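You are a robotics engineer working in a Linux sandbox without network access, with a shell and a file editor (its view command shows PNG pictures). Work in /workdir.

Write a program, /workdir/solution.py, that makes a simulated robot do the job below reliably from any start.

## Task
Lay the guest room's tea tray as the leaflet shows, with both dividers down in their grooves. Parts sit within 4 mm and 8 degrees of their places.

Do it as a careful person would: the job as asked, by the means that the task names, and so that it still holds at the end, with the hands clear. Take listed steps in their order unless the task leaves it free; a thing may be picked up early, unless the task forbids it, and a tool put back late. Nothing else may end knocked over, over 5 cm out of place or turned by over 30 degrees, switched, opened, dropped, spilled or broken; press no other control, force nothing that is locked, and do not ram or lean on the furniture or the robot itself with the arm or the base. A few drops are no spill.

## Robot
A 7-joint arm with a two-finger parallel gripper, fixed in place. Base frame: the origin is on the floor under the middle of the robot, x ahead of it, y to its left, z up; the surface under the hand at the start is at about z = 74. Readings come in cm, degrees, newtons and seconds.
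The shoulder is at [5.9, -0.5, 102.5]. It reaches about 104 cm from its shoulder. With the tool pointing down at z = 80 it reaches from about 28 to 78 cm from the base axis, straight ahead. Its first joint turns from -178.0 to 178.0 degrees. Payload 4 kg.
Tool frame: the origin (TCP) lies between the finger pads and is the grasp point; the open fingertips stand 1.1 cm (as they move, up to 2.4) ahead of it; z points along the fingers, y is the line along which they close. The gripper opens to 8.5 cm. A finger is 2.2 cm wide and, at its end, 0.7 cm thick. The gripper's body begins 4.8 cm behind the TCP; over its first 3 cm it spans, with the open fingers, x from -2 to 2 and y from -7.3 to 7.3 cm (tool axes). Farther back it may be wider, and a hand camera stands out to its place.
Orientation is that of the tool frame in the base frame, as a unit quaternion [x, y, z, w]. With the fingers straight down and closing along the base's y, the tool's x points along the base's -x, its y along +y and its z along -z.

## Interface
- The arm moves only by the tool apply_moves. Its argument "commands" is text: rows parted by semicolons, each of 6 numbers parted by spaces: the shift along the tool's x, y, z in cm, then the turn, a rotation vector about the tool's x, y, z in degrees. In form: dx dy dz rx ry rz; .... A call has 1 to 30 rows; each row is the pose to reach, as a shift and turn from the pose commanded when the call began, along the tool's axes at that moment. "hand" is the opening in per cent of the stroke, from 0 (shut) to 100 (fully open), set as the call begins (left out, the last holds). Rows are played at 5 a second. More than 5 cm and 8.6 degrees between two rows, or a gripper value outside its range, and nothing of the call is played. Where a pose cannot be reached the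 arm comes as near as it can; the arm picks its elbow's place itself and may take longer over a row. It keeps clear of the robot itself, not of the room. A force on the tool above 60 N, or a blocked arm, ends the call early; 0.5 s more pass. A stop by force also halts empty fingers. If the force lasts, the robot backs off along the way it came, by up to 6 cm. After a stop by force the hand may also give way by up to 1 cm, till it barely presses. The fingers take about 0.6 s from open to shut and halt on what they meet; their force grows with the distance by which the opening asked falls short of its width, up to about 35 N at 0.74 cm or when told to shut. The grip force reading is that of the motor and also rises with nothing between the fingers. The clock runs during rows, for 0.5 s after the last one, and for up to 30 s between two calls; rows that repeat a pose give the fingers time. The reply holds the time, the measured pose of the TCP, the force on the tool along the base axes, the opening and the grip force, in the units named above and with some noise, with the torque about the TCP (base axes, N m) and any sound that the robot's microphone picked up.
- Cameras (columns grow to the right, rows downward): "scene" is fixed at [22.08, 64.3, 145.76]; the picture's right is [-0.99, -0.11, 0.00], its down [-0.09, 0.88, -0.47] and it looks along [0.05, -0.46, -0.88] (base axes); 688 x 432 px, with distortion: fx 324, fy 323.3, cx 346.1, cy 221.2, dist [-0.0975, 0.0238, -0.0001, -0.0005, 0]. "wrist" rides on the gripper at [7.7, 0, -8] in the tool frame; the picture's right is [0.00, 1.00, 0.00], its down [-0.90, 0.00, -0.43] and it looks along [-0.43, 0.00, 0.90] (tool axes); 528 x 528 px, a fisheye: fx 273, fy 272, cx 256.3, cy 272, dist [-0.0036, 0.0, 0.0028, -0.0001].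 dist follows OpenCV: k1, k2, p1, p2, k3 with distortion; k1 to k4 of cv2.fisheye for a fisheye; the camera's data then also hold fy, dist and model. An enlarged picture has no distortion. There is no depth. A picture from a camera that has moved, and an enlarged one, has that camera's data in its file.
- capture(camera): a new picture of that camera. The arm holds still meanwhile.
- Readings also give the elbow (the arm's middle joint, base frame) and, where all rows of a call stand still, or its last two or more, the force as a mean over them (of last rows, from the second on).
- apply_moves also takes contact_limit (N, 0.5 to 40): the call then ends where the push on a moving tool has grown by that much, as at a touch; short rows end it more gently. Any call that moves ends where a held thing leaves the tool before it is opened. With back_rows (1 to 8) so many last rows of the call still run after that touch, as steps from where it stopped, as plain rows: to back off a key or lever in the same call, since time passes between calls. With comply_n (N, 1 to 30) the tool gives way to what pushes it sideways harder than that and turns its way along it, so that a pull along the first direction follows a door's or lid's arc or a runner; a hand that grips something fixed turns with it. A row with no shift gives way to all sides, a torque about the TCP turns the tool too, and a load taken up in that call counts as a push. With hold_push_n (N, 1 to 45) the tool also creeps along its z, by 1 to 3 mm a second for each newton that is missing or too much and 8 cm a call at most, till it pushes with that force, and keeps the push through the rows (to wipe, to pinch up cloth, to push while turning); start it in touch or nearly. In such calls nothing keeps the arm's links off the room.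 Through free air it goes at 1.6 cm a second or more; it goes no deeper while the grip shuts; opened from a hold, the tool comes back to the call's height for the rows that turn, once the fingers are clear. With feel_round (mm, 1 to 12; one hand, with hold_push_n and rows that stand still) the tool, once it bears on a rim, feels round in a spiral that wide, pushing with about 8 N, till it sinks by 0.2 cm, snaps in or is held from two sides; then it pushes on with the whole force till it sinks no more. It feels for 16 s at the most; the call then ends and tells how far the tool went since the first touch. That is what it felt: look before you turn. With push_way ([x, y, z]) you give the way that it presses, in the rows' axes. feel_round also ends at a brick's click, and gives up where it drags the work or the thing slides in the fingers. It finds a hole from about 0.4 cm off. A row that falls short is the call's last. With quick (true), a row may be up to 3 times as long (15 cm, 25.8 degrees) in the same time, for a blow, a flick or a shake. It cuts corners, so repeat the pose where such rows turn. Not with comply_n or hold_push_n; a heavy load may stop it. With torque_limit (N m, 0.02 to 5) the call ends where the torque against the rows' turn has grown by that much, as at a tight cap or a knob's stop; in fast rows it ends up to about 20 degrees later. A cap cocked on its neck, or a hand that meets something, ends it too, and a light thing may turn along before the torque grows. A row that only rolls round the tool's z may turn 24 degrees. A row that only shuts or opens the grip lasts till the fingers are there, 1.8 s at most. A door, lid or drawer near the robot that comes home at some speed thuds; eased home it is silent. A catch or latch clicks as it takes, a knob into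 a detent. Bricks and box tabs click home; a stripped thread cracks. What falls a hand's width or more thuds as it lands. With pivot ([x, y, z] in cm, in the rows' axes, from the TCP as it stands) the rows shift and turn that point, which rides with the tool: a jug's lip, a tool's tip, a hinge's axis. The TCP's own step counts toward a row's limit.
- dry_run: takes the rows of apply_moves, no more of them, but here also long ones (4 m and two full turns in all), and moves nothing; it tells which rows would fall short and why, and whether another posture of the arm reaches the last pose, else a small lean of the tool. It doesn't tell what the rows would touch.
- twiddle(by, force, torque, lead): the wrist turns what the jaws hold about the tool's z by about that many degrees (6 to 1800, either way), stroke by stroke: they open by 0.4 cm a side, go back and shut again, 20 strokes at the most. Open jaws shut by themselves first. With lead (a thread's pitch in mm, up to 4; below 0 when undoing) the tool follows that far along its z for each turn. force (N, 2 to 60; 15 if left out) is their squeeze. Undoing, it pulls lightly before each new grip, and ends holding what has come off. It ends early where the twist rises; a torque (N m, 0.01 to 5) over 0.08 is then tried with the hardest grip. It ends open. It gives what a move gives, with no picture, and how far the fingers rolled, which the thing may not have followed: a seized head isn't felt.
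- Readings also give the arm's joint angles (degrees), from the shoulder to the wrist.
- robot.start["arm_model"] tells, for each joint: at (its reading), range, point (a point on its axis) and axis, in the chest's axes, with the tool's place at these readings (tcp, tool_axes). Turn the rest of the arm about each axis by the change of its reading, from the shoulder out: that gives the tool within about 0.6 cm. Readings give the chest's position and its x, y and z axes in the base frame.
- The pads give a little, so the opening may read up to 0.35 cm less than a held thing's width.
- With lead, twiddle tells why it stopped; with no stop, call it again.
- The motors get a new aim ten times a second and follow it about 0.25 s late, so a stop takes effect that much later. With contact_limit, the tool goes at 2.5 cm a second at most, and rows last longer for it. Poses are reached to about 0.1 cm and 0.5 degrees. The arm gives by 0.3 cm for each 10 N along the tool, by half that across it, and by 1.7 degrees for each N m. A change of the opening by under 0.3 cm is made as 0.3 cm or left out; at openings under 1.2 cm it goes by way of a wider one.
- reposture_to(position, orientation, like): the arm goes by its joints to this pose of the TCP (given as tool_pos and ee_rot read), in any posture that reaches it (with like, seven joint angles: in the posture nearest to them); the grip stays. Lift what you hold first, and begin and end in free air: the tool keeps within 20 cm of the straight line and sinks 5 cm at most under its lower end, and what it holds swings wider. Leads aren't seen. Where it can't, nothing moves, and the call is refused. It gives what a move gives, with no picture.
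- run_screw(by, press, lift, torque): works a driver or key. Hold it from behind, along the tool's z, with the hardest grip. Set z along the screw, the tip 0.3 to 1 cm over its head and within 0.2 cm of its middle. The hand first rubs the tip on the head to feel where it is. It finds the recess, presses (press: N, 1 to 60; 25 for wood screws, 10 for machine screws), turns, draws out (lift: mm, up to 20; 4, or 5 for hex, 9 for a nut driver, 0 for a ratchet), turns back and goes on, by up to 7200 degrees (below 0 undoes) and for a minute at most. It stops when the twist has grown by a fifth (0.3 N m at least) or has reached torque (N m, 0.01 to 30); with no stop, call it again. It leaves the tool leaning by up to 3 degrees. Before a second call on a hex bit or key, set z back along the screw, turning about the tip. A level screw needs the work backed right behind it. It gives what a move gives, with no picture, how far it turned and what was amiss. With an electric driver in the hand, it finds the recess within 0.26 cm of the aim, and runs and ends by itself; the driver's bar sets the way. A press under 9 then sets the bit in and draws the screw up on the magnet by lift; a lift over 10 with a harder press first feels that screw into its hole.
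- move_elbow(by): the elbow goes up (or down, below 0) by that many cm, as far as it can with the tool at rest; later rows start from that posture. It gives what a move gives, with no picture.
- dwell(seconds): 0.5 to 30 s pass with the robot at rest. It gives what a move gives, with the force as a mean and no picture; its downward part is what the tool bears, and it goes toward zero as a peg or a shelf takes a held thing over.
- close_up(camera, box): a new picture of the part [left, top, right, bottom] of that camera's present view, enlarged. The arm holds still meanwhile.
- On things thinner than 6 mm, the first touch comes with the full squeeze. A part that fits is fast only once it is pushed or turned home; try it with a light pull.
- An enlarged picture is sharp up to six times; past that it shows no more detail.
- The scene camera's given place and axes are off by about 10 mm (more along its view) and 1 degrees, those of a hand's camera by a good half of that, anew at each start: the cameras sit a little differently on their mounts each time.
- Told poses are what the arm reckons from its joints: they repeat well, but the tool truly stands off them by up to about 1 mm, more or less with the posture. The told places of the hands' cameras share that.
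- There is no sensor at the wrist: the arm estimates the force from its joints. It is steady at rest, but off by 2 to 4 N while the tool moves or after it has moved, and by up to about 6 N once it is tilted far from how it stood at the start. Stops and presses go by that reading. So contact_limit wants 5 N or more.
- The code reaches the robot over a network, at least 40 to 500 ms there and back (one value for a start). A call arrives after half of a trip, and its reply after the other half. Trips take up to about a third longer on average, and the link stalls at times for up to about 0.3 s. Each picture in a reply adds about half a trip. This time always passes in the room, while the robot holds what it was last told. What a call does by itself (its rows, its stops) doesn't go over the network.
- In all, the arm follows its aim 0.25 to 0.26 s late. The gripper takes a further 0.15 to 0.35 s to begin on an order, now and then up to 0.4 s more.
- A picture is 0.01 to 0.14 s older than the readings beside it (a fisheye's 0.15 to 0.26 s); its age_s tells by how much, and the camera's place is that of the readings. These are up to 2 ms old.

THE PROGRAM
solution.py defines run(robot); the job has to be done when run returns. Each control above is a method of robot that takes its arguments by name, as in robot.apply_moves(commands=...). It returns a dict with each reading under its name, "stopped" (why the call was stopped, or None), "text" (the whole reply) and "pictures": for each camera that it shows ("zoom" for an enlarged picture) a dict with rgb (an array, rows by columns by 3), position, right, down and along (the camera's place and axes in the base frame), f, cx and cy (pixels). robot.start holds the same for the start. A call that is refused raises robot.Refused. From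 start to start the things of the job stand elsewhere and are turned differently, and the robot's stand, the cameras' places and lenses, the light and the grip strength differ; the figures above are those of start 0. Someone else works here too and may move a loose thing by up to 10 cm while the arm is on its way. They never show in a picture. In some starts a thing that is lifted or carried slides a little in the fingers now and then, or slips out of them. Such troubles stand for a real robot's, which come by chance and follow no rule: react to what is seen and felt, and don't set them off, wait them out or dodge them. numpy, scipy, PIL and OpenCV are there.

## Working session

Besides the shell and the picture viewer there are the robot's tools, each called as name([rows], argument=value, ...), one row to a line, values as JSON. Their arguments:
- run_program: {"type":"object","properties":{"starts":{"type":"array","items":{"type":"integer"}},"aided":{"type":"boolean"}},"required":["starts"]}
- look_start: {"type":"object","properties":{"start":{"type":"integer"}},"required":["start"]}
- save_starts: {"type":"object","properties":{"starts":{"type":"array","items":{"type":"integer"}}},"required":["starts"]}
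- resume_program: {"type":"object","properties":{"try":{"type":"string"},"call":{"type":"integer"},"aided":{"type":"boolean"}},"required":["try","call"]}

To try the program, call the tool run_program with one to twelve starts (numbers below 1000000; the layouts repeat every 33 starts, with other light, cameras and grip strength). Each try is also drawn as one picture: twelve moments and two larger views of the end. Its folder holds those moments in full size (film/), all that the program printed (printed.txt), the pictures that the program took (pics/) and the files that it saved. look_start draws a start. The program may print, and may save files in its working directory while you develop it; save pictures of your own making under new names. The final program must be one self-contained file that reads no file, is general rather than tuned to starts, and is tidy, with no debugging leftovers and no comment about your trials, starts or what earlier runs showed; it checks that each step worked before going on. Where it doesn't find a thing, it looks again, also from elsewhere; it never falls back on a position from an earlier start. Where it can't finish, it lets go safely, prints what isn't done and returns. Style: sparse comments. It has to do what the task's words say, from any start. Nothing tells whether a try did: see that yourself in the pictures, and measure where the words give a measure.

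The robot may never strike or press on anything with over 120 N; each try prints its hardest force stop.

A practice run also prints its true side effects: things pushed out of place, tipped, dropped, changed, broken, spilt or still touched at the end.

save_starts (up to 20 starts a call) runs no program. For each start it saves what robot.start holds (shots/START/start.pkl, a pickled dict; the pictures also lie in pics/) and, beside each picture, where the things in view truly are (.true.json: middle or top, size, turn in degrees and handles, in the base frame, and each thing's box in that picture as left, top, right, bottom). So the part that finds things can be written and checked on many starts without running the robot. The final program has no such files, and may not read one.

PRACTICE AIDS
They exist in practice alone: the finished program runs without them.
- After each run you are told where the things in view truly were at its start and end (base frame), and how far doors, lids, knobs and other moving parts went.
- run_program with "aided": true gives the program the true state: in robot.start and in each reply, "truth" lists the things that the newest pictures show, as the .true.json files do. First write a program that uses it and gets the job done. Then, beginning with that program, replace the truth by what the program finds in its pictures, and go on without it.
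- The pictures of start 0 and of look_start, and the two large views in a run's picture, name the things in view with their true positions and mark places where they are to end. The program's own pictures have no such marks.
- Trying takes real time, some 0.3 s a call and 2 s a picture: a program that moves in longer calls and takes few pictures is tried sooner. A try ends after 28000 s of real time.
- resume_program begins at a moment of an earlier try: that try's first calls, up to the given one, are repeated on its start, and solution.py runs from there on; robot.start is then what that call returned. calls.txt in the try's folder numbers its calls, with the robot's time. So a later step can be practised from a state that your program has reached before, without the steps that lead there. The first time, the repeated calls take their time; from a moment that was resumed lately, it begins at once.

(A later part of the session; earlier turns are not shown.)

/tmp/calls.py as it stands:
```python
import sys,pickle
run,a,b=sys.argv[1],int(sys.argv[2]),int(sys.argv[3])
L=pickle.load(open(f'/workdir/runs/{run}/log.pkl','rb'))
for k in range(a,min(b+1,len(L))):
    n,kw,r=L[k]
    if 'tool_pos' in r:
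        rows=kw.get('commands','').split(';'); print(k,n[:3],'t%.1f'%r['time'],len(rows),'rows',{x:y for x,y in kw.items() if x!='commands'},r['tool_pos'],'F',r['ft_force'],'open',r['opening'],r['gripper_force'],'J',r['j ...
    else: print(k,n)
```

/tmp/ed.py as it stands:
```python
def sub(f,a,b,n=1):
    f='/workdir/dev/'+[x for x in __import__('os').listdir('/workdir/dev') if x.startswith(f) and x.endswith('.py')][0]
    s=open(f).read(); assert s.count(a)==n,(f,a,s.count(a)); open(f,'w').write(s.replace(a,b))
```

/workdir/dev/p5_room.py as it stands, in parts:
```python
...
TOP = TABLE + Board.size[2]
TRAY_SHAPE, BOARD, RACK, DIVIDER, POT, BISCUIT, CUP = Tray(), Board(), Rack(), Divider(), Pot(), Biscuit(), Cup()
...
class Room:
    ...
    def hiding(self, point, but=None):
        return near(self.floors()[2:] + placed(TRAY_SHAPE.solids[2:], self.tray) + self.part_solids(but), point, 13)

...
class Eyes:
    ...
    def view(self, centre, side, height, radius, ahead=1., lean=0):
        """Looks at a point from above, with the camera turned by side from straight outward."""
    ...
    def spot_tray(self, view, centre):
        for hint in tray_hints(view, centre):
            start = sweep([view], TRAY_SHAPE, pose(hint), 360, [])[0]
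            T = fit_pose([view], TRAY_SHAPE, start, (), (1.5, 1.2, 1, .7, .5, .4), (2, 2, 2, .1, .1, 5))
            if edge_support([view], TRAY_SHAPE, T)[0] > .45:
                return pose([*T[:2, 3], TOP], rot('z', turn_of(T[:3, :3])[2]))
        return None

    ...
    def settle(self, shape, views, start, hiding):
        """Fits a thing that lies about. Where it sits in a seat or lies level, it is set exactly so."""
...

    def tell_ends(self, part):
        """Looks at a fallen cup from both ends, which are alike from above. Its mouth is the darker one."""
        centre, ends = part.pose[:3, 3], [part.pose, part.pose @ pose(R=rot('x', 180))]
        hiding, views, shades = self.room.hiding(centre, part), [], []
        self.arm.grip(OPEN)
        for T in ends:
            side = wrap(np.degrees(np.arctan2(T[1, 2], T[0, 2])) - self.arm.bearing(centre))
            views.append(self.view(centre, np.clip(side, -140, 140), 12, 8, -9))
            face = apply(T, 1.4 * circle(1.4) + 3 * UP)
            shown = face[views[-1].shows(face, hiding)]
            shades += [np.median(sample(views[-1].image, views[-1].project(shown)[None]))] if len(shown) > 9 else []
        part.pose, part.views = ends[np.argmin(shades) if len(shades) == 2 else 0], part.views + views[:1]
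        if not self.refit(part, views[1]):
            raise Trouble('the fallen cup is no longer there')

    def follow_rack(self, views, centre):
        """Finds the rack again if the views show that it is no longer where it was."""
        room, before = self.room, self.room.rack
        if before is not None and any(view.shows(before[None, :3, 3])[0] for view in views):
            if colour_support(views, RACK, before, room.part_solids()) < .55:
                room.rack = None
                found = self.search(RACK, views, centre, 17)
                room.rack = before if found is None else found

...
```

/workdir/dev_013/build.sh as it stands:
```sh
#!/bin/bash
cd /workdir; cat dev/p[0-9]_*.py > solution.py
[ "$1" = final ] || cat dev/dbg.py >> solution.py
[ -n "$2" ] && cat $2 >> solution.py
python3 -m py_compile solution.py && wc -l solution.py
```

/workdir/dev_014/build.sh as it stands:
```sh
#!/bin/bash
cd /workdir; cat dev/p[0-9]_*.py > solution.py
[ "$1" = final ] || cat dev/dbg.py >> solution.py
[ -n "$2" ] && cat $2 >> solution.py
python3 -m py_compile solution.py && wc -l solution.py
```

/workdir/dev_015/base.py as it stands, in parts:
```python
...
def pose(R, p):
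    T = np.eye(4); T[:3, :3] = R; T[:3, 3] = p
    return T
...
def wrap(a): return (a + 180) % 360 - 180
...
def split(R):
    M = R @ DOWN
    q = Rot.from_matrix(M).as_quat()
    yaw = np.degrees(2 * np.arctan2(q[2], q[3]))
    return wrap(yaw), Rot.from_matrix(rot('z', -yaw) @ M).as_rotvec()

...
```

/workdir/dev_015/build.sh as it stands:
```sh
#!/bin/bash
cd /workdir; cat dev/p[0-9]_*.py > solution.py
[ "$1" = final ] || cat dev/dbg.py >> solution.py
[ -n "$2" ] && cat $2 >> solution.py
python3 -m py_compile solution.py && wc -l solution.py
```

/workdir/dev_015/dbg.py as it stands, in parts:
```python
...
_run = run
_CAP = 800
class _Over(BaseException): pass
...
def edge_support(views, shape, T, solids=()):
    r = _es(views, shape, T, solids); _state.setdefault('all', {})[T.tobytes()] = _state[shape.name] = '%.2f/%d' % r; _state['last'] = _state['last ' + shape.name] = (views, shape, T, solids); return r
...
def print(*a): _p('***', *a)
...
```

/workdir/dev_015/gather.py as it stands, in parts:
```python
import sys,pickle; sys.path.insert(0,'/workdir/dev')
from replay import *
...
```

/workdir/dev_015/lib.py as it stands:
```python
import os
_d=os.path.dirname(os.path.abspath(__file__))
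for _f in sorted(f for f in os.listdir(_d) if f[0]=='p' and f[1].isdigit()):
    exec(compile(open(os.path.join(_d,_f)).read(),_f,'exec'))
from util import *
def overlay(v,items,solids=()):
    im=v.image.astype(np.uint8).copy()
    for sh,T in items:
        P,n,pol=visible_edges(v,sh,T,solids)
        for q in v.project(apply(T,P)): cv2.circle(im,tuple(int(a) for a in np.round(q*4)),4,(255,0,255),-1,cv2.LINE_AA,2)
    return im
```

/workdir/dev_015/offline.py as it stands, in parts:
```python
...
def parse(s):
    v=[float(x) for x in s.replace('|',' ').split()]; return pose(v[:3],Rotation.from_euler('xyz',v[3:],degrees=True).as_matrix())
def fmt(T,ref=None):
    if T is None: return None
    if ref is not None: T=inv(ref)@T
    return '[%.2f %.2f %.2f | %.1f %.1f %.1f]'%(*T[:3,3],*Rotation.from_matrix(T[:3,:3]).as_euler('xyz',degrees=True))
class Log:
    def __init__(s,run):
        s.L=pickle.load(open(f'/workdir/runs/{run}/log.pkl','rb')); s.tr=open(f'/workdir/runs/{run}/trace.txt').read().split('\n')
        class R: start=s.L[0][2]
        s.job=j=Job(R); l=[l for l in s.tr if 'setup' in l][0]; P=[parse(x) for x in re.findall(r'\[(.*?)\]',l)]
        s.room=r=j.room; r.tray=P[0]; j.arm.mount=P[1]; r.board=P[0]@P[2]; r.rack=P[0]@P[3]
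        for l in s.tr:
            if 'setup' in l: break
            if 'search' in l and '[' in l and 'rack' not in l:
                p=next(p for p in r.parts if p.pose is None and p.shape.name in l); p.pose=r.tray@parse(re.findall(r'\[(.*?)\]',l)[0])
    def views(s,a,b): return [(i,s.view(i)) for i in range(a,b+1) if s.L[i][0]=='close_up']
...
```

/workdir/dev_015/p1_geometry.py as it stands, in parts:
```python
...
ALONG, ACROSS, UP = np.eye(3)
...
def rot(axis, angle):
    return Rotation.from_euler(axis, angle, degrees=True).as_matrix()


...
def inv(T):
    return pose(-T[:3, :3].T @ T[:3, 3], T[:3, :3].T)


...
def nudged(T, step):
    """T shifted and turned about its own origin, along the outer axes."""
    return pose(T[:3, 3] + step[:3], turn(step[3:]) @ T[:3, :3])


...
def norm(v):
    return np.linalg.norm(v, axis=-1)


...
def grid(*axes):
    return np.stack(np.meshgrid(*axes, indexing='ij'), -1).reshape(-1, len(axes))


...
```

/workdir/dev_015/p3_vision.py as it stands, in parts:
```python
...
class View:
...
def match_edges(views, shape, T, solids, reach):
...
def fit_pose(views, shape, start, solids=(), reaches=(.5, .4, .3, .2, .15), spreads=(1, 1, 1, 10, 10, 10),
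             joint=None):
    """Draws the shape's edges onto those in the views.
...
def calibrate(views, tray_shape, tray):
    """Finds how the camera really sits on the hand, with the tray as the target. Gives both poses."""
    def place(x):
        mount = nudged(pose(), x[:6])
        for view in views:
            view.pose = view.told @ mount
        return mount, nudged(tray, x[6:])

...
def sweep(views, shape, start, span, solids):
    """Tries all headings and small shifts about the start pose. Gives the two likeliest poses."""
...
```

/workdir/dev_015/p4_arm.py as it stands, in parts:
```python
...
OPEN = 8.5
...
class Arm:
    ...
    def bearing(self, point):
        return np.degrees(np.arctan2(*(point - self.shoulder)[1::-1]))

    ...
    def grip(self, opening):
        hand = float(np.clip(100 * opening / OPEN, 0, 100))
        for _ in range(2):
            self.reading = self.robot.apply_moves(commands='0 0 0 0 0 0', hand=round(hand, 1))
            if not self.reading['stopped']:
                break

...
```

View /tmp/a.png

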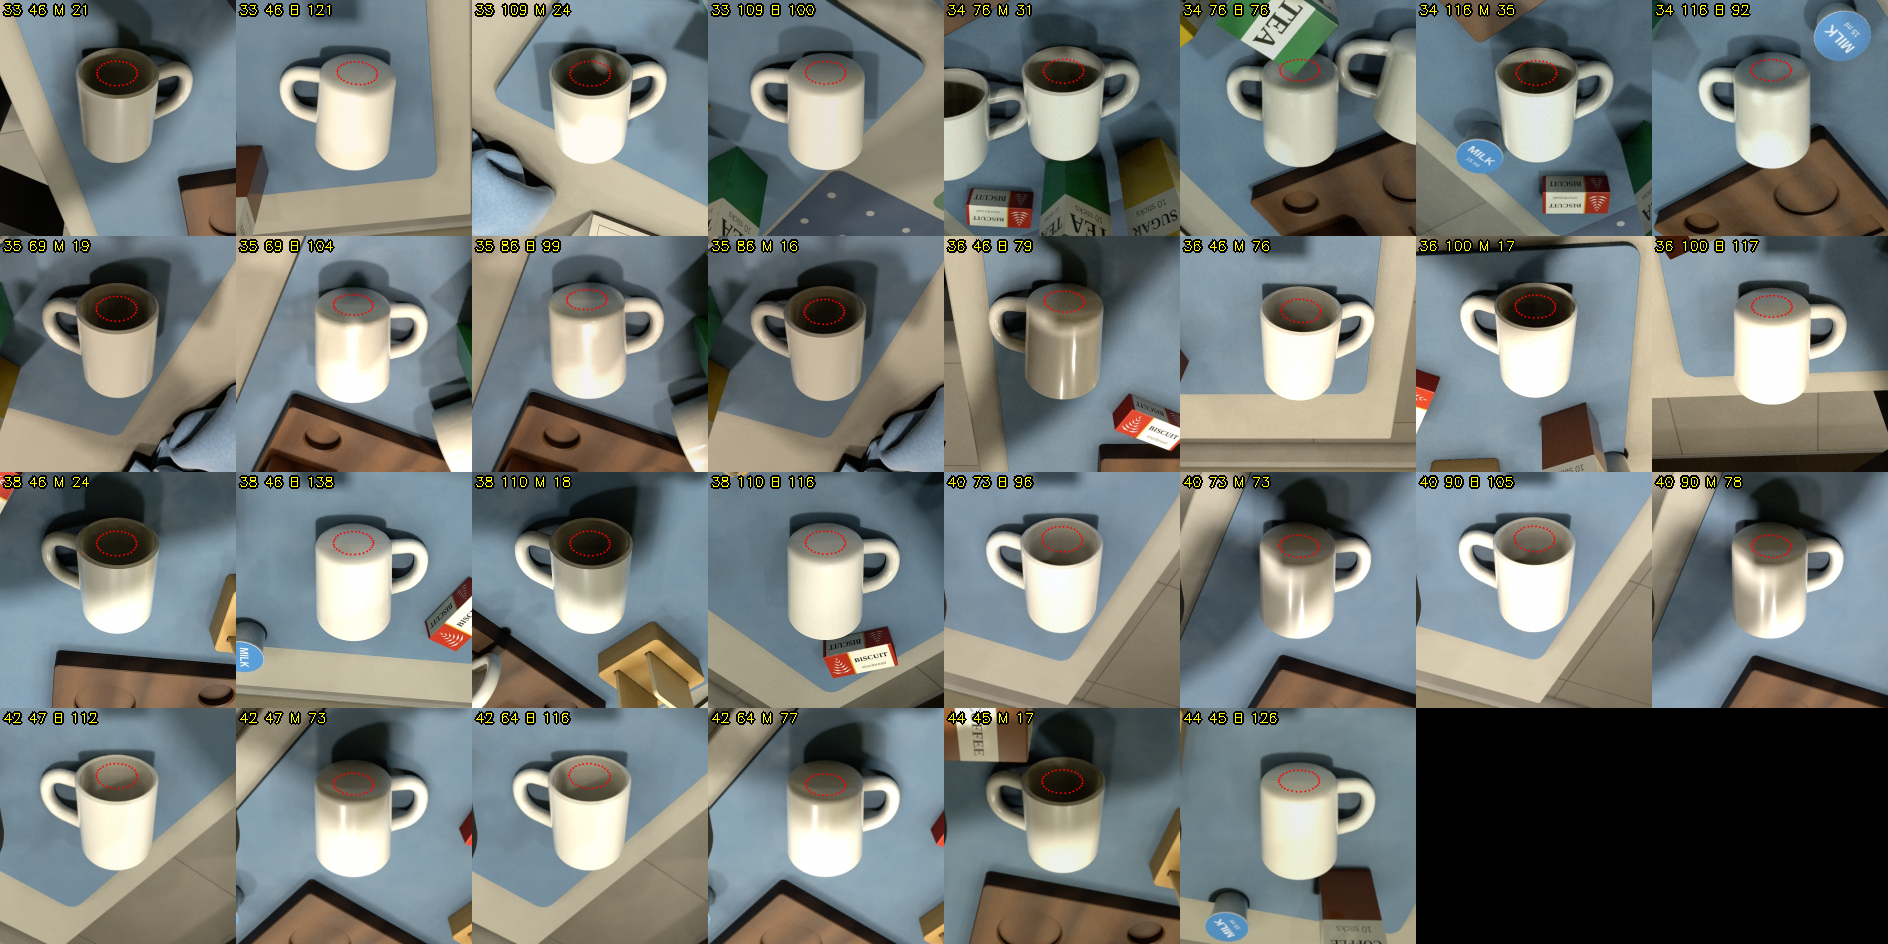

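```bash
cd /workdir; cat > /tmp/te2.py <<'E'
import sys; sys.path.insert(0,'/workdir/dev')
from offline import *
import glob
for run in sorted(os.path.basename(p) for p in glob.glob('/workdir/runs/016_*')):
    g=Log(run); r=g.room; e=g.job.eyes; goals=[]
    for p in r.parts:
        if p.shape is CUP: p.pose=None
    for n,l in enumerate(g.tr):
        if 'tipping' in l: goals.append(r.tray@parse(re.findall(r'\[(.*?)\]',l)[0]))
        if 'ENDS' in l:
            k=int(l.split()[0]); T=r.tray@parse(re.findall(r'\[(.*?)\]',l)[0]); allv=[v for _,v in g.views(k-12,k)][-6:]; vs=allv[-2:]
            if abs(T[2,2])>.5: continue
            hid=r.hiding(T[:3,3])
            goal=min(goals[::-1],key=lambda G:round(norm((G-T)[:3,3])/2))
            if goal[:3,2]@T[:3,2]<0: T=T@pose((0,0,.3),rot('x',180))
            row=[]
            for S in (T,T@pose(R=rot('x',180))):
                F=e.settle(CUP,vs,S,hid)
                row.append((edge_support(vs,CUP,F,hid)[0],[edge_support([v],CUP,F,hid)[0] for v in vs]))
            print(run,k,'true %.2f flip %.2f  margin %.2f'%(row[0][0],row[1][0],row[0][0]-row[1][0]),np.round(row[0][1],2),np.round(row[1][1],2))
E
python3 /tmp/te2.py
```

```text
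016_start33 46 true 0.87 flip 0.63  margin 0.24 [0.88 0.82] [0.72 0.55]
016_start33 109 true 0.83 flip 0.61  margin 0.22 [0.88 0.74] [0.72 0.51]
016_start34 76 true 0.83 flip 0.70  margin 0.13 [0.79 0.85] [0.71 0.67]
016_start34 116 true 0.81 flip 0.65  margin 0.16 [0.75 0.86] [0.72 0.58]
016_start35 69 true 0.89 flip 0.67  margin 0.21 [0.89 0.85] [0.74 0.6 ]
016_start35 86 true 0.90 flip 0.66  margin 0.24 [0.88 0.89] [0.58 0.74]
016_start35 128 true 0.86 flip 0.65  margin 0.21 [0.87 0.83] [0.76 0.56]
016_start36 46 true 0.84 flip 0.64  margin 0.20 [0.85 0.82] [0.58 0.7 ]
016_start36 100 true 0.83 flip 0.63  margin 0.20 [0.83 0.8 ] [0.71 0.55]
016_start38 46 true 0.86 flip 0.62  margin 0.24 [0.89 0.8 ] [0.71 0.54]
016_start38 110 true 0.88 flip 0.64  margin 0.24 [0.9  0.82] [0.71 0.58]
016_start40 73 true 0.86 flip 0.66  margin 0.21 [0.84 0.87] [0.68 0.62]
016_start40 90 true 0.85 flip 0.65  margin 0.20 [0.82 0.86] [0.69 0.61]
016_start40 107 true 0.84 flip 0.65  margin 0.20 [0.84 0.83] [0.69 0.59]
016_start40 124 true 0.85 flip 0.65  margin 0.20 [0.82 0.87] [0.7 0.6]
016_start40 199 true 0.81 flip 0.60  margin 0.21 [0.86 0.72] [0.7  0.52]
016_start40 210 true 0.82 flip 0.61  margin 0.20 [0.72 0.88] [0.54 0.7 ]
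016_start42 47 true 0.87 flip 0.65  margin 0.22 [0.86 0.86] [0.71 0.6 ]
016_start42 64 true 0.84 flip 0.64  margin 0.19 [0.83 0.82] [0.71 0.58]
016_start42 187 true 0.80 flip 0.59  margin 0.21 [0.85 0.71] [0.7  0.49]
016_start44 45 true 0.86 flip 0.62  margin 0.24 [0.87 0.81] [0.7  0.54]
```

```bash
cd /workdir; python3 - <<'E'
import re
f='/workdir/dev/p5_room.py'; s=open(f).read()
a=s.index('    def tell_ends'); b=s.index('    def follow_rack')
s=s[:a]+'''    def tell_ends(self, part):
        """Looks at a fallen cup from both ends, since its mouth and its base are alike from above."""
        centre, hiding = part.pose[:3, 3], self.room.hiding(part.pose[:3, 3], part)
        side = np.degrees(np.arctan2(part.pose[1, 2], part.pose[0, 2])) - self.arm.bearing(centre)
        self.arm.grip(OPEN)
        views = [self.view(centre, np.clip(wrap(side + half), -140, 140), 12, 8, -9) for half in (0, 180)]
        fits = [self.settle(CUP, views, part.pose @ pose(R=rot('x', half)), hiding) for half in (0, 180)]
        part.pose = max(fits, key=lambda T: edge_support(views, CUP, T, hiding)[0])
        part.views = part.views + views

'''+s[b:]
open(f,'w').write(s)
E
python3 /tmp/calls.py 016_start40 1 45 | cut -c1-150; for r in runs/*; do echo -n "$(basename $r):$(grep -m1 setup $r/trace.txt 2>/dev/null | awk '{print $1}') "; done; python3 /tmp/lp.py 016_start40 1 45 316
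```

```text
1 close_up
2 app t4.4 13 rows {} [50.78, 42.16, 99.87] F [-2.3, 0.5, 0.5] open 8.51 0.0 J [46.6, 45.4, 9.1, 46.8, -6.4, 88.0, 141.8]  
3 close_up
4 app t9.2 15 rows {} [45.68, 39.08, 91.01] F [-1.5, -1.6, 1.1] open 8.51 0.1 J [59.1, 41.4, 27.4, 75.0, -19.2, 68.0, 60.9]  
5 close_up
6 app t13.3 12 rows {} [36.97, 32.7, 96.73] F [-2.1, 0.3, 0.2] open 8.51 0.1 J [81.3, 13.7, 42.9, 113.7, -19.0, 37.7, 19.3]  
7 close_up
8 app t17.2 11 rows {} [38.76, 41.84, 95.92] F [0.3, 0.6, -1.0] open 8.51 0.1 J [79.1, 40.2, 50.9, 77.1, -30.8, 76.7, -27.0]  
9 close_up
10 app t22.1 15 rows {} [45.61, 46.03, 91.85] F [-1.8, -0.5, 2.3] open 8.51 0.0 J [73.8, 57.5, 65.1, 60.3, -49.9, 88.1, -109.8]  
11 close_up
12 app t30.1 30 rows {} [25.65, 49.3, 107.99] F [-3.5, -0.2, 0.2] open 8.51 0.0 J [80.4, 31.3, 24.4, 59.6, -12.5, 91.0, 63.2]  
13 app t32.7 8 rows {} [21.2, 50.11, 110.89] F [-2.5, 2.3, 1.6] open 8.51 0.1 J [80.0, 30.2, 14.3, 54.8, -7.1, 95.9, 101.3]  
14 close_up
15 app t37.0 11 rows {} [51.09, 42.02, 99.89] F [-0.9, 1.8, -1.5] open 8.51 0.0 J [47.4, 46.0, 12.4, 46.0, -8.9, 88.8, 142.7]  
16 close_up
17 app t41.8 15 rows {} [46.09, 38.93, 90.8] F [-0.3, 0.8, 0.8] open 8.51 0.1 J [61.7, 42.9, 33.5, 74.6, -23.5, 69.4, 64.2]  
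18 close_up
19 app t46.0 12 rows {} [37.18, 32.61, 96.79] F [-0.9, 1.7, -0.9] open 8.51 0.0 J [87.4, 15.0, 51.3, 114.0, -23.4, 38.4, 23.6]  
20 close_up
21 app t49.9 11 rows {} [39.11, 41.74, 95.93] F [-3.6, -0.2, 0.8] open 8.51 0.0 J [80.4, 42.1, 55.8, 76.6, -34.5, 78.8, -24.0]  
22 close_up
23 app t54.7 15 rows {} [45.97, 45.96, 91.84] F [-0.2, 2.7, -0.2] open 8.51 0.1 J [74.4, 58.8, 68.4, 60.1, -52.3, 89.2, -109.1]  
24 close_up
25 app t63.7 30 rows {} [8.22, 49.68, 106.25] F [-2.9, 1.4, 1.0] open 8.51 0.1 J [88.0, 25.9, 1.2, 69.8, -0.5, 84.2, 34.8]  
26 app t67.1 12 rows {} [-5.91, 51.01, 110.89] F [-1.3, 1.5, 0.0] open 8.51 0.1 J [95.2, 31.1, -16.5, 54.2, 8.7, 95.7, 90.8]  
27 close_up
28 app t72.4 15 rows {} [44.35, 35.89, 110.83] F [1.1, -1.1, 1.4] open 8.51 0.0 J [45.0, 30.5, 4.3, 54.0, -2.3, 95.9, 98.3]  
29 close_up
30 app t76.3 9 rows {} [50.63, 41.53, 99.8] F [-1.8, 0.5, -1.5] open 8.51 0.0 J [41.8, 44.8, -2.9, 48.2, 2.3, 87.1, 137.4]  
31 close_up
32 app t81.1 15 rows {} [45.72, 38.36, 90.97] F [0.2, 0.0, 0.3] open 8.51 0.1 J [53.2, 39.8, 17.1, 75.7, -12.0, 66.4, 56.4]  
33 close_up
34 app t85.2 12 rows {} [36.66, 32.13, 96.67] F [-0.6, 2.0, 1.0] open 8.51 0.1 J [70.3, 11.3, 28.6, 114.9, -11.3, 35.3, 11.0]  
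35 close_up
36 app t89.2 11 rows {} [38.7, 41.27, 95.95] F [-0.9, 1.9, 0.7] open 8.51 0.0 J [72.8, 36.2, 37.6, 77.8, -21.9, 73.1, -33.2]  
37 close_up
38 app t94.0 15 rows {} [45.53, 45.39, 91.85] F [-1.4, -1.4, 1.0] open 8.51 0.0 J [71.5, 53.2, 54.9, 62.3, -41.5, 82.8, -113.1]  
39 close_up
40 app t99.0 14 rows {} [18.54, 60.61, 103.9] F [-1.3, -0.3, 0.7] open 8.51 0.1 J [93.8, 45.0, 42.7, 47.3, -29.7, 91.5, -77.7]  
41 close_up
42 app t102.7 10 rows {} [41.33, 41.27, 103.91] F [-0.6, 0.2, 0.3] open 8.51 0.0 J [73.3, 38.6, 50.7, 62.9, -28.8, 90.5, -72.4]  
43 close_up
44 app t106.7 11 rows {} [64.16, 20.02, 103.79] F [-2.6, 0.6, 1.0] open 8.51 0.1 J [34.3, 49.8, 51.5, 40.3, -37.6, 100.6, -75.9]  
45 close_up
001_start0: 003_start5: 004_start4: 005_start1: 005_start10: 005_start12: 005_start2: 005_start3: 005_start5: 005_start6: 005_start8: 006_start0: 007_start0: 007_start10: 007_start2: 008_start0:17 008_start1:29 008_start10:17 008_start12:17 008_start13:17 008_start2:17 008_start3:17 008_start4:17 008_start6:21 009_start0:17 009_start1:23 009_start10:17 009_start12: 009_start2:17 009_start3:17 009_start4: 009_start5:17 009_start6:19 009_start7:17 009_start8: 009_start9:17 010_start12:17 010_start13:17 010_start2:17 010_start4:17 010_start5:17 010_start6:19 010_start7:17 010_start8:17 010_start9:17 011_start12:17 011_start2:17 011_start6:19 012_start0:17 012_start1:17 012_start10:17 012_start11:17 012_start14:17 012_start15:17 012_start3:17 013_start0:17 013_start1:17 013_start11:17 013_start14:17 013_start3:17 013_start7:17 014_start35:17 014_start37:17 014_start38:17 014_start39:17 014_start41:17 014_start42:17 014_start45:17 014_start46:17 015_start33:17 015_start34:17 015_start37:17 015_start38:17 015_start39:17 015_start41:17 015_start43:17 015_start45:17 016_start33:17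 016_start34:17 016_start35:17 016_start36:17 016_start38:17 016_start40:45 016_start42:17 016_start44:17 
```

View /tmp/a.png

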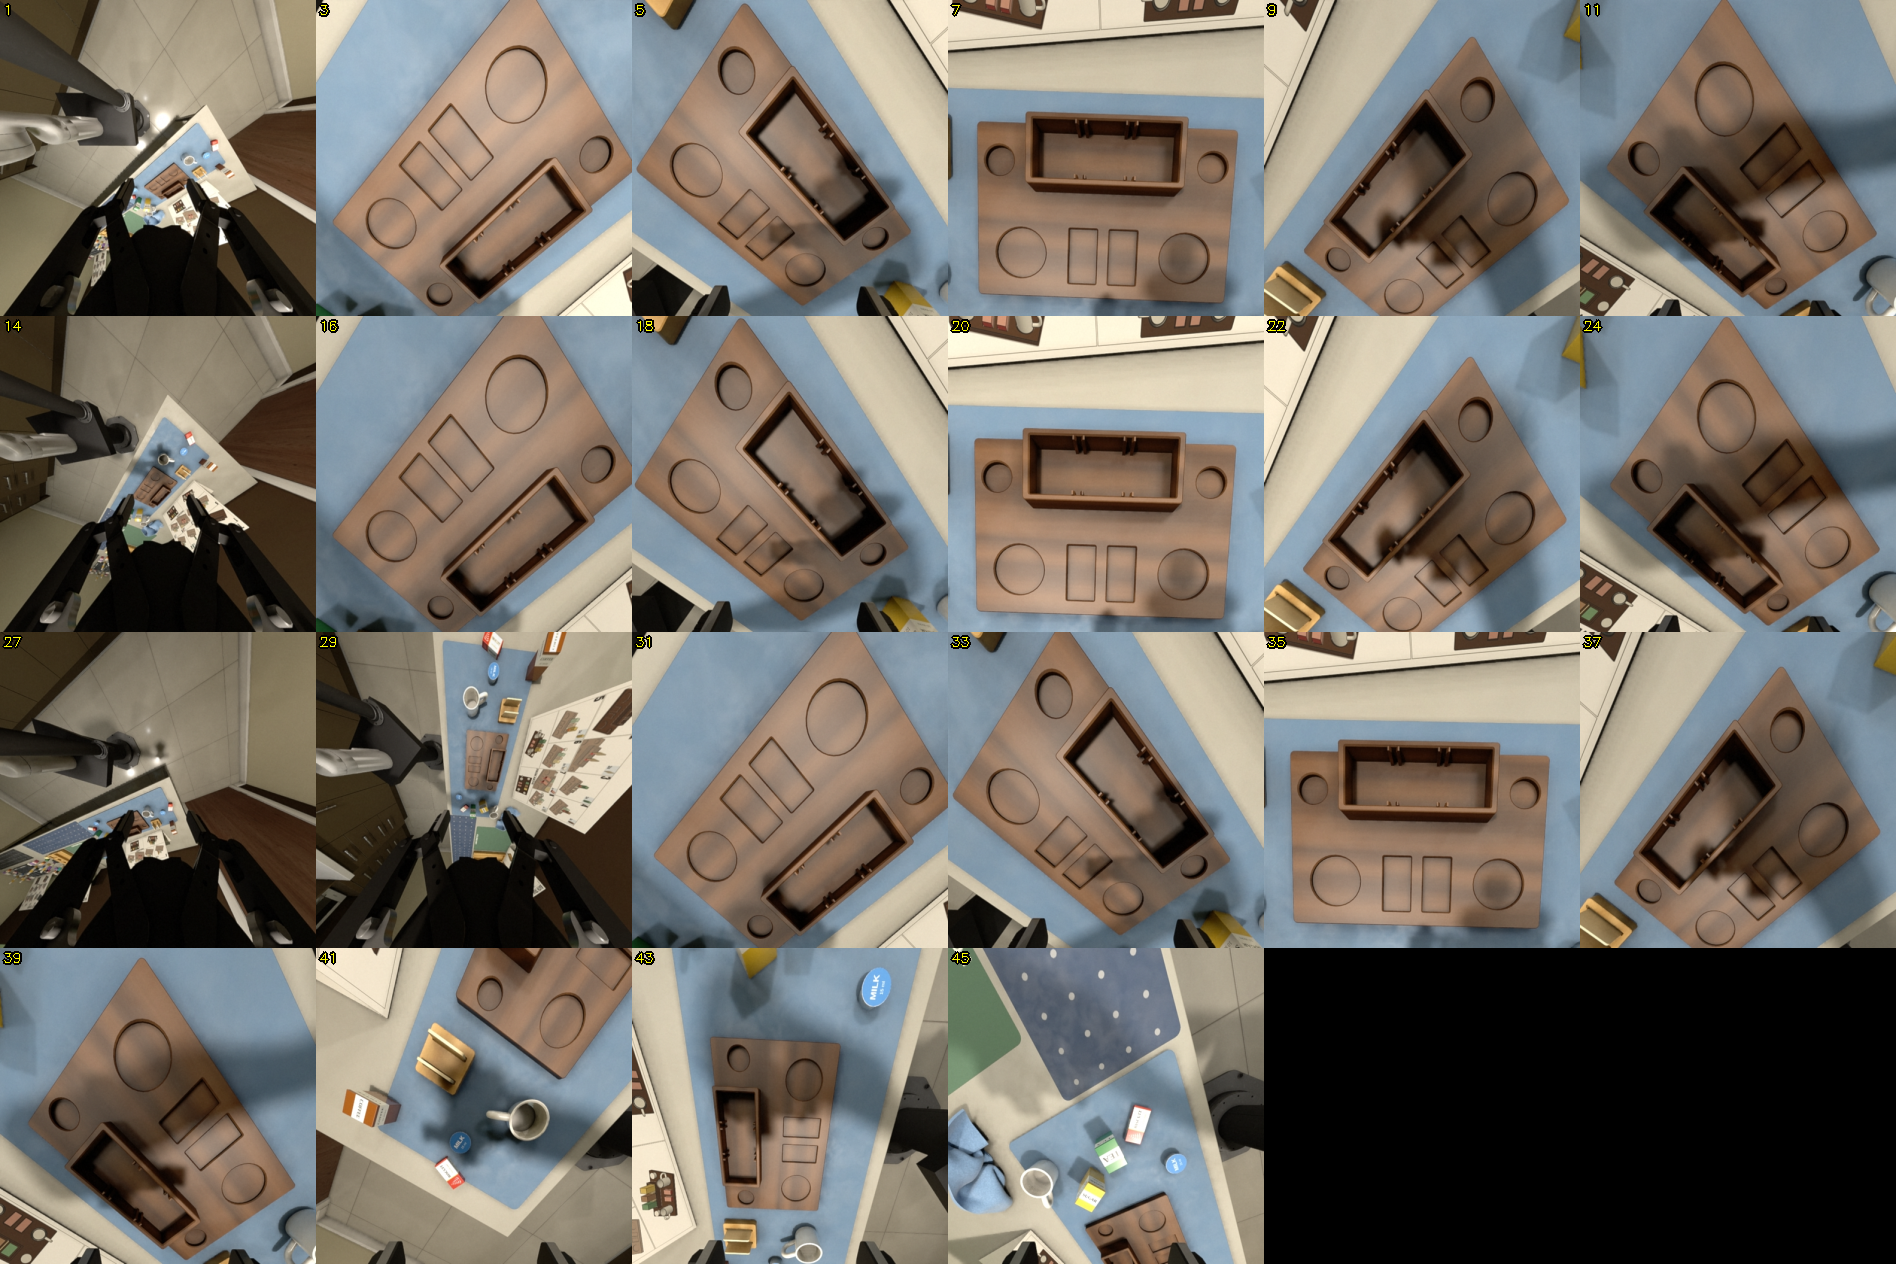

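```bash
cd /workdir; cat > /tmp/ca.py <<'E'
import sys; sys.path.insert(0,'/workdir/dev')
from offline import *
g=Log('016_start40'); true=g.room.tray; mount=g.job.arm.mount; g.room.board=None; g.job.arm.mount=pose(); e=g.job.eyes
for k0,a,b in ((1,3,11),(14,16,24),(29,31,39)):
    v=g.view(k0); here=g.job.arm.pose[:3,3]*[1,1,0]+TOP*UP
    guess=e.spot_tray(v,here); print('guess',fmt(guess,true))
    views=[v for _,v in g.views(a,b)]
    t=time.time(); m,T=calibrate(views,TRAY_SHAPE,guess); print(fmt(m),fmt(T,true),edge_support(views,TRAY_SHAPE,T),time.time()-t)
    for i in range(2):
        m,T=calibrate(views,TRAY_SHAPE,T); print(fmt(m),fmt(T,true),edge_support(views,TRAY_SHAPE,T))
E
python3 /tmp/ca.py; grep -h setup runs/01[2-6]*/trace.txt | sed 's/.*mount//; s/board.*//' | sort -u
```

```text
guess [0.61 1.10 0.02 | 0.0 0.0 -0.2]
[-0.37 0.38 0.07 | 0.2 -0.4 -0.1] [0.88 0.91 0.02 | -0.0 0.0 -0.1] (np.float64(0.3767951859495085), 2974) 0.32836484909057617
[-0.37 0.39 0.07 | 0.3 -0.3 -0.2] [0.88 0.91 0.02 | -0.0 0.0 -0.1] (np.float64(0.3752214294856499), 2974)
[-0.37 0.38 0.07 | 0.2 -0.4 -0.2] [0.88 0.91 0.02 | -0.0 0.0 -0.1] (np.float64(0.3767367787605587), 2974)
guess [0.90 1.27 0.02 | 0.0 0.0 0.1]
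[-0.36 0.25 0.01 | -0.0 -0.4 -0.1] [0.88 0.91 0.02 | 0.0 -0.0 -0.2] (np.float64(0.3739393706251545), 2972) 0.34052062034606934
[-0.36 0.25 0.02 | -0.0 -0.4 -0.1] [0.87 0.91 0.02 | 0.0 -0.0 -0.2] (np.float64(0.3743895751052072), 2972)
[-0.35 0.26 0.02 | -0.0 -0.4 -0.1] [0.88 0.91 0.02 | 0.0 -0.0 -0.2] (np.float64(0.3739305053278269), 2972)
guess [1.01 0.61 0.02 | 0.0 0.0 -0.1]
[-0.33 -0.73 -0.45 | 0.4 -0.4 -0.2] [-0.01 -0.00 0.01 | -0.0 -0.0 -0.1] (np.float64(0.848772126904492), 2963) 0.3514575958251953
[-0.34 -0.73 -0.44 | 0.4 -0.4 -0.2] [-0.01 0.00 0.01 | -0.0 -0.0 -0.1] (np.float64(0.8488192950675214), 2963)
[-0.34 -0.73 -0.44 | 0.3 -0.4 -0.2] [-0.01 0.00 0.00 | -0.0 -0.0 -0.1] (np.float64(0.8487178515719286), 2963)
 [-0.00 -0.12 0.02 | 0.0 0.1 -0.6] 
 [-0.04 0.18 -0.00 | -0.1 0.3 -0.6] 
 [-0.04 0.45 0.66 | 0.4 0.1 -0.3] 
 [-0.05 0.11 0.21 | -0.4 -0.1 -0.5] 
 [-0.08 0.21 0.00 | 0.0 0.4 -0.6] 
 [-0.08 0.31 -1.51 | -0.1 0.3 -0.0] 
 [-0.20 -0.46 0.02 | 0.4 -0.4 0.1] 
 [-0.21 -0.46 -0.28 | -0.5 -0.0 -0.2] 
 [-0.22 -0.55 0.02 | 0.3 -0.4 0.1] 
 [-0.23 -0.46 -0.01 | 0.5 -0.4 0.2] 
 [-0.25 -0.50 -0.29 | -0.6 0.1 -0.2] 
 [-0.29 0.23 0.11 | 0.1 -0.3 -0.0] 
 [-0.29 0.27 0.12 | 0.2 -0.3 -0.0] 
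 [-0.35 -0.39 0.89 | -0.4 -0.1 0.6] 
 [-0.35 -0.39 0.91 | -0.4 -0.1 0.6] 
 [-0.36 -0.19 -0.69 | -0.3 -0.5 0.1] 
 [-0.37 -0.20 -0.72 | -0.4 -0.5 0.1] 
 [-0.37 -0.80 -0.47 | 0.2 -0.3 -0.3] 
 [-0.41 -0.09 -1.04 | -0.3 -0.0 -0.3] 
 [-0.50 -0.10 -0.36 | 0.8 -0.1 0.3] 
 [-0.51 -0.07 -0.36 | 0.9 -0.1 0.3] 
 [0.01 -0.12 0.01 | 0.0 0.1 -0.7] 
 [0.06 -0.25 0.55 | 0.0 -0.2 -0.7] 
 [0.08 -0.23 0.55 | 0.1 -0.2 -0.8] 
 [0.20 -0.61 0.22 | -0.6 -0.4 -0.4] 
 [0.25 -0.10 0.35 | 0.4 -0.0 -0.3] 
 [0.27 0.02 -0.28 | -0.2 0.7 0.5] 
 [0.31 0.03 -0.27 | -0.2 0.7 0.5] 
 [0.44 0.16 0.52 | 0.0 0.7 -0.2] 
 [0.44 0.17 0.54 | 0.1 0.7 -0.2] 
 [0.47 0.24 0.05 | -1.1 -0.2 -0.2] 
 [0.47 0.24 0.07 | -1.1 -0.2 -0.2] 
 [0.49 0.47 -0.40 | -0.2 -0.0 0.4] 
 [0.53 0.45 -0.33 | 0.0 -0.1 -0.2] 
 [0.53 0.45 -0.34 | 0.0 -0.1 -0.1] 
 [0.77 -0.44 0.34 | -0.4 -0.0 -0.1] 
 [0.78 -0.45 0.34 | -0.4 -0.1 -0.1] 
```

```bash
cd /workdir; cat > /tmp/ca2.py <<'E'
import sys; sys.path.insert(0,'/workdir/dev')
from offline import *
import glob
rng=np.random.default_rng(int(sys.argv[1])); res=[]
runs=sorted(os.path.basename(p) for p in glob.glob('/workdir/runs/01[246]_*'))[int(sys.argv[1])::2]
for run in runs:
    g=Log(run); true=g.room.tray; mount=g.job.arm.mount; g.room.board=None; e=g.job.eyes
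    v0=g.view(1); here=g.job.arm.pose[:3,3]*[1,1,0]+TOP*UP
    views=[v for _,v in g.views(3,11)]; truep=[v.pose for v in views]; p0=v0.pose; row=[]
    for n in range(12):
        err=nudged(pose(),np.r_[rng.normal(size=3)*[.6,.6,.9],rng.normal(size=3)*.7])
        v0.pose=p0@inv(err); guess=e.spot_tray(v0,here)
        if guess is None: row.append('N'); continue
        for v,p in zip(views,truep): v.told=p@inv(err)
        out=[]
        for shift in 1.3*grid((0,1,-1),(0,1,-1),[0]):
            m,T=calibrate(views,TRAY_SHAPE,guess@pose(shift)); s=edge_support(views,TRAY_SHAPE,T)[0]; d=norm((T-true)[:3,3])
            res.append((s,d,norm((m-err)[:3,3]))); out.append(s)
            if s>.62: break
        row.append(str(len(out)) if out[-1]>.62 else 'X')
    print(run,' '.join(row),flush=True)
res=np.array(res); ok=res[:,1]<.2
print('true support',np.percentile(res[ok,0],[0,5,50]),'mount err max',res[ok,2].max(),'false',np.percentile(res[~ok,0],[50,95,100]))
E
(python3 /tmp/ca2.py 0 > /tmp/o0 2>&1 &  python3 /tmp/ca2.py 1 > /tmp/o1 2>&1; wait); cat /tmp/o0 /tmp/o1
```

```text
012_start0 1 1 3 1 1 1 1 2 2 1 1 X
012_start10 1 2 1 1 1 1 3 1 2 4 1 4
012_start14 1 1 1 1 2 1 1 4 1 1 1 1
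012_start3 1 1 1 X 2 5 N 5 1 2 1 3
014_start37 1 1 X 1 1 1 1 1 1 1 7 2
014_start39 X 1 1 1 1 1 1 1 1 1 1 1
014_start42 1 1 2 1 1 1 1 4 1 1 1 3
014_start46 2 1 2 N 1 1 N N 1 1 N N
016_start34 1 1 1 1 3 1 1 2 1 1 1 1
016_start36 1 1 5 1 7 1 1 9 2 3 1 1
016_start40 1 4 1 9 1 2 1 1 4 1 X 1
016_start44 1 1 1 1 1 1 1 1 1 1 1 2
true support [0.2896171  0.77248214 0.84970672] mount err max 2.0707391920129066 false [0.37122925 0.46425518 0.48321696]
012_start1 1 1 1 1 3 X 1 1 1 1 1 1
012_start11 1 1 1 1 1 1 1 1 X 1 1 3
012_start15 1 1 1 1 1 1 7 1 7 1 3 1
014_start35 1 1 1 1 1 1 1 1 1 X 1 1
014_start38 3 1 1 1 1 4 1 1 1 1 1 1
014_start41 1 N N 1 1 1 1 1 9 2 1 N
014_start45 2 1 1 1 1 1 1 1 1 1 1 1
016_start33 1 1 1 X 3 1 1 1 1 1 1 1
016_start35 1 1 N 1 1 1 1 1 1 N 1 1
016_start38 1 1 3 1 1 1 1 1 3 X 1 1
016_start42 1 1 1 1 1 1 1 3 3 1 1 3
true support [0.77098238 0.7722114  0.85995084] mount err max 0.16312281509431503 false [0.3407491  0.42967555 0.45321208]
```

```bash
cd /workdir; cat > /tmp/e8.py <<'E'
import sys; sys.path.insert(0,'/tmp')
from ed import sub
sub('p3','''def calibrate(views, tray_shape, tray):
    """Finds how the camera really sits on the hand, with the tray as the target. Gives both poses."""
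''','''def calibrate(views, shape, start):
    """Finds how the camera really sits on the hand, from a target found in each view alone. Gives both poses."""
''')
sub('p3','''        return mount, nudged(tray, x[6:])

    x = np.zeros(12)
    for reach in (1.6, 1.6, 1.2, 1.2, .8, .8, .5, .5, .3, .3, .2, .2):
        matches = match_edges(views, tray_shape, place(x)[1], (), reach)
''','''        return mount, nudged(start, x[6:])

    x, matches = np.zeros(12), []
    for view in views:
        alone = sweep([view], shape, start, 1, [])[0]
        alone = fit_pose([view], shape, alone, (), (1, .8, .5, .3), (1, 1, 1, 1, 1, 1))
        matches += match_edges([view], shape, alone, (), .3)
    for reach in (6, 3, 1.5, .8, .5, .5, .3, .3, .2, .2):
        if reach < 1:
            matches = match_edges(views, shape, place(x)[1], (), reach)
''')
E
python3 /tmp/e8.py; sed -i 's/for shift in 1.3\*grid((0,1,-1),(0,1,-1),\[0\]):/for v in views: v.pose=v.told\n        for shift in [NONE]:/' /tmp/ca2.py;  time (python3 /tmp/ca2.py 0 > /tmp/o0 2>&1 &  python3 /tmp/ca2.py 1 > /tmp/o1 2>&1; wait); cat /tmp/o0 /tmp/o1
```

```text
012_start0 1 1 1 1 1 1 1 1 1 1 1 1
012_start10 1 1 1 1 1 1 1 1 1 1 1 1
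012_start14 1 1 1 1 1 1 1 1 1 1 1 1
012_start3 1 1 1 1 1 1 N 1 1 1 1 X
014_start37 1 1 1 1 1 1 1 1 1 1 1 1
014_start39 1 1 1 1 1 1 1 1 1 1 1 1
014_start42 1 1 1 1 1 1 1 1 1 1 1 1
014_start46 1 1 1 N 1 1 N N 1 1 N N
016_start34 1 1 1 1 1 1 1 1 1 1 1 1
016_start36 1 1 1 1 1 1 1 1 1 1 1 1
016_start40 1 1 1 1 1 1 1 1 1 1 1 1
016_start44 1 1 1 1 1 1 1 1 1 1 1 1
true support [0.77070829 0.77238997 0.84990766] mount err max 0.1521984128596469 false [0.21895076 0.21895076 0.21895076]
012_start1 1 1 1 1 1 1 1 1 1 1 1 1
012_start11 1 1 1 1 1 1 1 1 1 1 1 1
012_start15 1 1 1 1 1 1 1 1 1 1 1 1
014_start35 1 1 1 1 1 1 1 1 1 1 1 1
014_start38 1 1 1 1 1 1 1 1 1 1 1 1
014_start41 1 N N 1 1 1 1 1 1 1 1 N
014_start45 1 1 1 1 1 1 1 1 1 1 1 1
016_start33 1 1 1 1 1 1 1 1 1 1 1 1
016_start35 1 1 N 1 1 1 1 1 1 N 1 1
016_start38 1 1 1 1 1 1 1 1 1 1 1 1
016_start42 1 1 1 1 1 1 1 1 1 1 1 1
Traceback (most recent call last):
  File "/tmp/ca2.py", line 24, in <module>
    print('true support',np.percentile(res[ok,0],[0,5,50]),'mount err max',res[ok,2].max(),'false',np.percentile(res[~ok,0],[50,95,100]))
                                                                                                   ~~~~~~~~~~~~~^^^^^^^^^^^^^^^^^^^^^^^^
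IndexError: index -1 is out of bounds for axis 0 with size 0
real	1m31.071s
user	2m52.411s
sys	0m1.836s
```

```bash
cd /workdir; python3 - <<'E'
import sys; sys.path.insert(0,'/tmp')
from ed import sub
sub('p5','if edge_support(views, TRAY_SHAPE, tray)[0] > .5:','if edge_support(views, TRAY_SHAPE, tray)[0] > .58:')
E
cat > /tmp/ca3.py <<'E'
import sys; sys.path.insert(0,'/workdir/dev')
from offline import *
import glob
for run in sorted(os.path.basename(p) for p in glob.glob('/workdir/runs/01[0246]_*'))[int(sys.argv[1])::2]:
    g=Log(run); true=g.room.tray; mount=g.job.arm.mount; g.room.board=None; e=g.job.eyes; g.job.arm.mount=pose()
    if int([l for l in g.tr if 'setup' in l][0].split()[0])!=17: continue
    v0=g.view(1); guess=e.spot_tray(v0,g.job.arm.pose[:3,3]*[1,1,0]+TOP*UP)
    views=[v for _,v in g.views(3,11)]; t=time.time()
    m,T=calibrate(views,TRAY_SHAPE,guess); g.job.arm.mount=m; s=edge_support(views,TRAY_SHAPE,T)[0]
    wide=[v for _,v in g.views(12,17)]
    m,T=calibrate(views+wide,TRAY_SHAPE,T)
    print(run,'%.2f'%s,fmt(m,mount),fmt(T,true),'%.1fs'%(time.time()-t))
E
(python3 /tmp/ca3.py 0 > /tmp/o0 2>&1 &  python3 /tmp/ca3.py 1 > /tmp/o1 2>&1; wait); cat /tmp/o0 /tmp/o1
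```

```text
010_start12 0.85 [-0.00 -0.00 0.00 | 0.0 0.0 0.0] [0.00 -0.00 0.00 | -0.0 -0.0 0.0] 0.8s
010_start2 0.87 [-0.00 -0.00 0.00 | -0.0 -0.0 -0.0] [0.00 0.00 -0.00 | -0.0 -0.0 -0.0] 1.1s
010_start5 0.79 [-0.00 0.00 0.00 | -0.0 -0.0 0.0] [0.00 -0.00 -0.01 | 0.0 -0.0 -0.0] 1.0s
010_start7 0.87 [0.00 0.00 0.00 | -0.0 0.0 0.0] [0.00 -0.00 -0.00 | 0.0 -0.0 0.0] 1.0s
Traceback (most recent call last):
  File "/tmp/ca3.py", line 5, in <module>
    g=Log(run); true=g.room.tray; mount=g.job.arm.mount; g.room.board=None; e=g.job.eyes; g.job.arm.mount=pose()
  File "/workdir/dev/offline.py", line 11, in __init__
    s.L=pickle.load(open(f'/workdir/runs/{run}/log.pkl','rb')); s.tr=open(f'/workdir/runs/{run}/trace.txt').read().split('\n')
                    ~~~~^^^^^^^^^^^^^^^^^^^^^^^^^^^^^^^^^^^^^
FileNotFoundError: [Errno 2] No such file or directory: '/workdir/runs/010_start9/log.pkl'
010_start13 0.78 [0.00 -0.00 0.00 | -0.0 -0.0 -0.0] [-0.00 0.00 -0.00 | -0.0 -0.0 -0.0] 0.8s
010_start4 0.88 [-0.00 -0.01 -0.00 | 0.0 -0.0 -0.0] [-0.01 0.00 -0.00 | -0.0 0.0 0.0] 1.1s
010_start8 0.89 [0.00 0.00 -0.00 | -0.0 0.0 0.0] [-0.01 0.00 -0.00 | -0.0 -0.0 -0.0] 1.0s
012_start0 0.86 [-0.00 0.00 -0.00 | 0.0 0.0 -0.0] [-0.01 -0.00 -0.00 | 0.0 -0.0 0.0] 1.0s
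012_start10 0.86 [-0.00 0.00 0.00 | -0.0 -0.0 -0.0] [-0.00 0.00 -0.00 | -0.0 -0.0 -0.0] 1.0s
012_start14 0.84 [-0.00 -0.00 0.00 | -0.0 0.0 -0.0] [0.00 -0.00 0.00 | 0.0 -0.0 0.0] 1.0s
012_start3 0.86 [-0.00 0.00 0.00 | 0.0 -0.0 -0.0] [0.01 -0.00 -0.00 | -0.0 0.0 -0.0] 1.1s
014_start37 0.88 [-0.00 0.01 0.00 | 0.0 -0.0 -0.0] [0.00 -0.00 -0.00 | -0.0 -0.0 0.0] 1.1s
014_start39 0.80 [-0.01 0.01 -0.00 | 0.0 -0.0 -0.0] [-0.01 -0.00 0.00 | 0.0 -0.0 0.1] 1.1s
014_start42 0.82 [-0.00 -0.01 0.00 | -0.0 -0.0 -0.0] [0.00 0.00 0.00 | -0.0 -0.0 0.0] 1.0s
014_start46 0.85 [-0.01 0.00 -0.00 | 0.0 -0.0 0.0] [0.00 -0.00 0.00 | -0.0 -0.0 -0.0] 1.0s
016_start34 0.84 [-0.00 -0.00 -0.00 | -0.0 -0.0 -0.0] [0.00 -0.00 0.00 | 0.0 0.0 -0.0] 1.0s
016_start36 0.88 [0.00 -0.00 0.00 | 0.0 -0.0 -0.0] [-0.00 0.00 -0.00 | -0.0 -0.0 -0.0] 0.9s
016_start44 0.77 [-0.00 0.01 -0.00 | 0.0 -0.0 -0.0] [0.00 0.00 0.00 | 0.0 0.0 -0.0] 1.3s
```

```bash
cd /workdir; cp -r dev dev_016; bash dev/build.sh dev; sed -i 's/^_CAP = 800/_CAP = 1500/' dev/dbg.py; bash dev/build.sh dev; df -h /workdir | tail -1
```

```text
1859 solution.py
1859 solution.py
/dev/vda        252G  5.6G   76G   7% /
```

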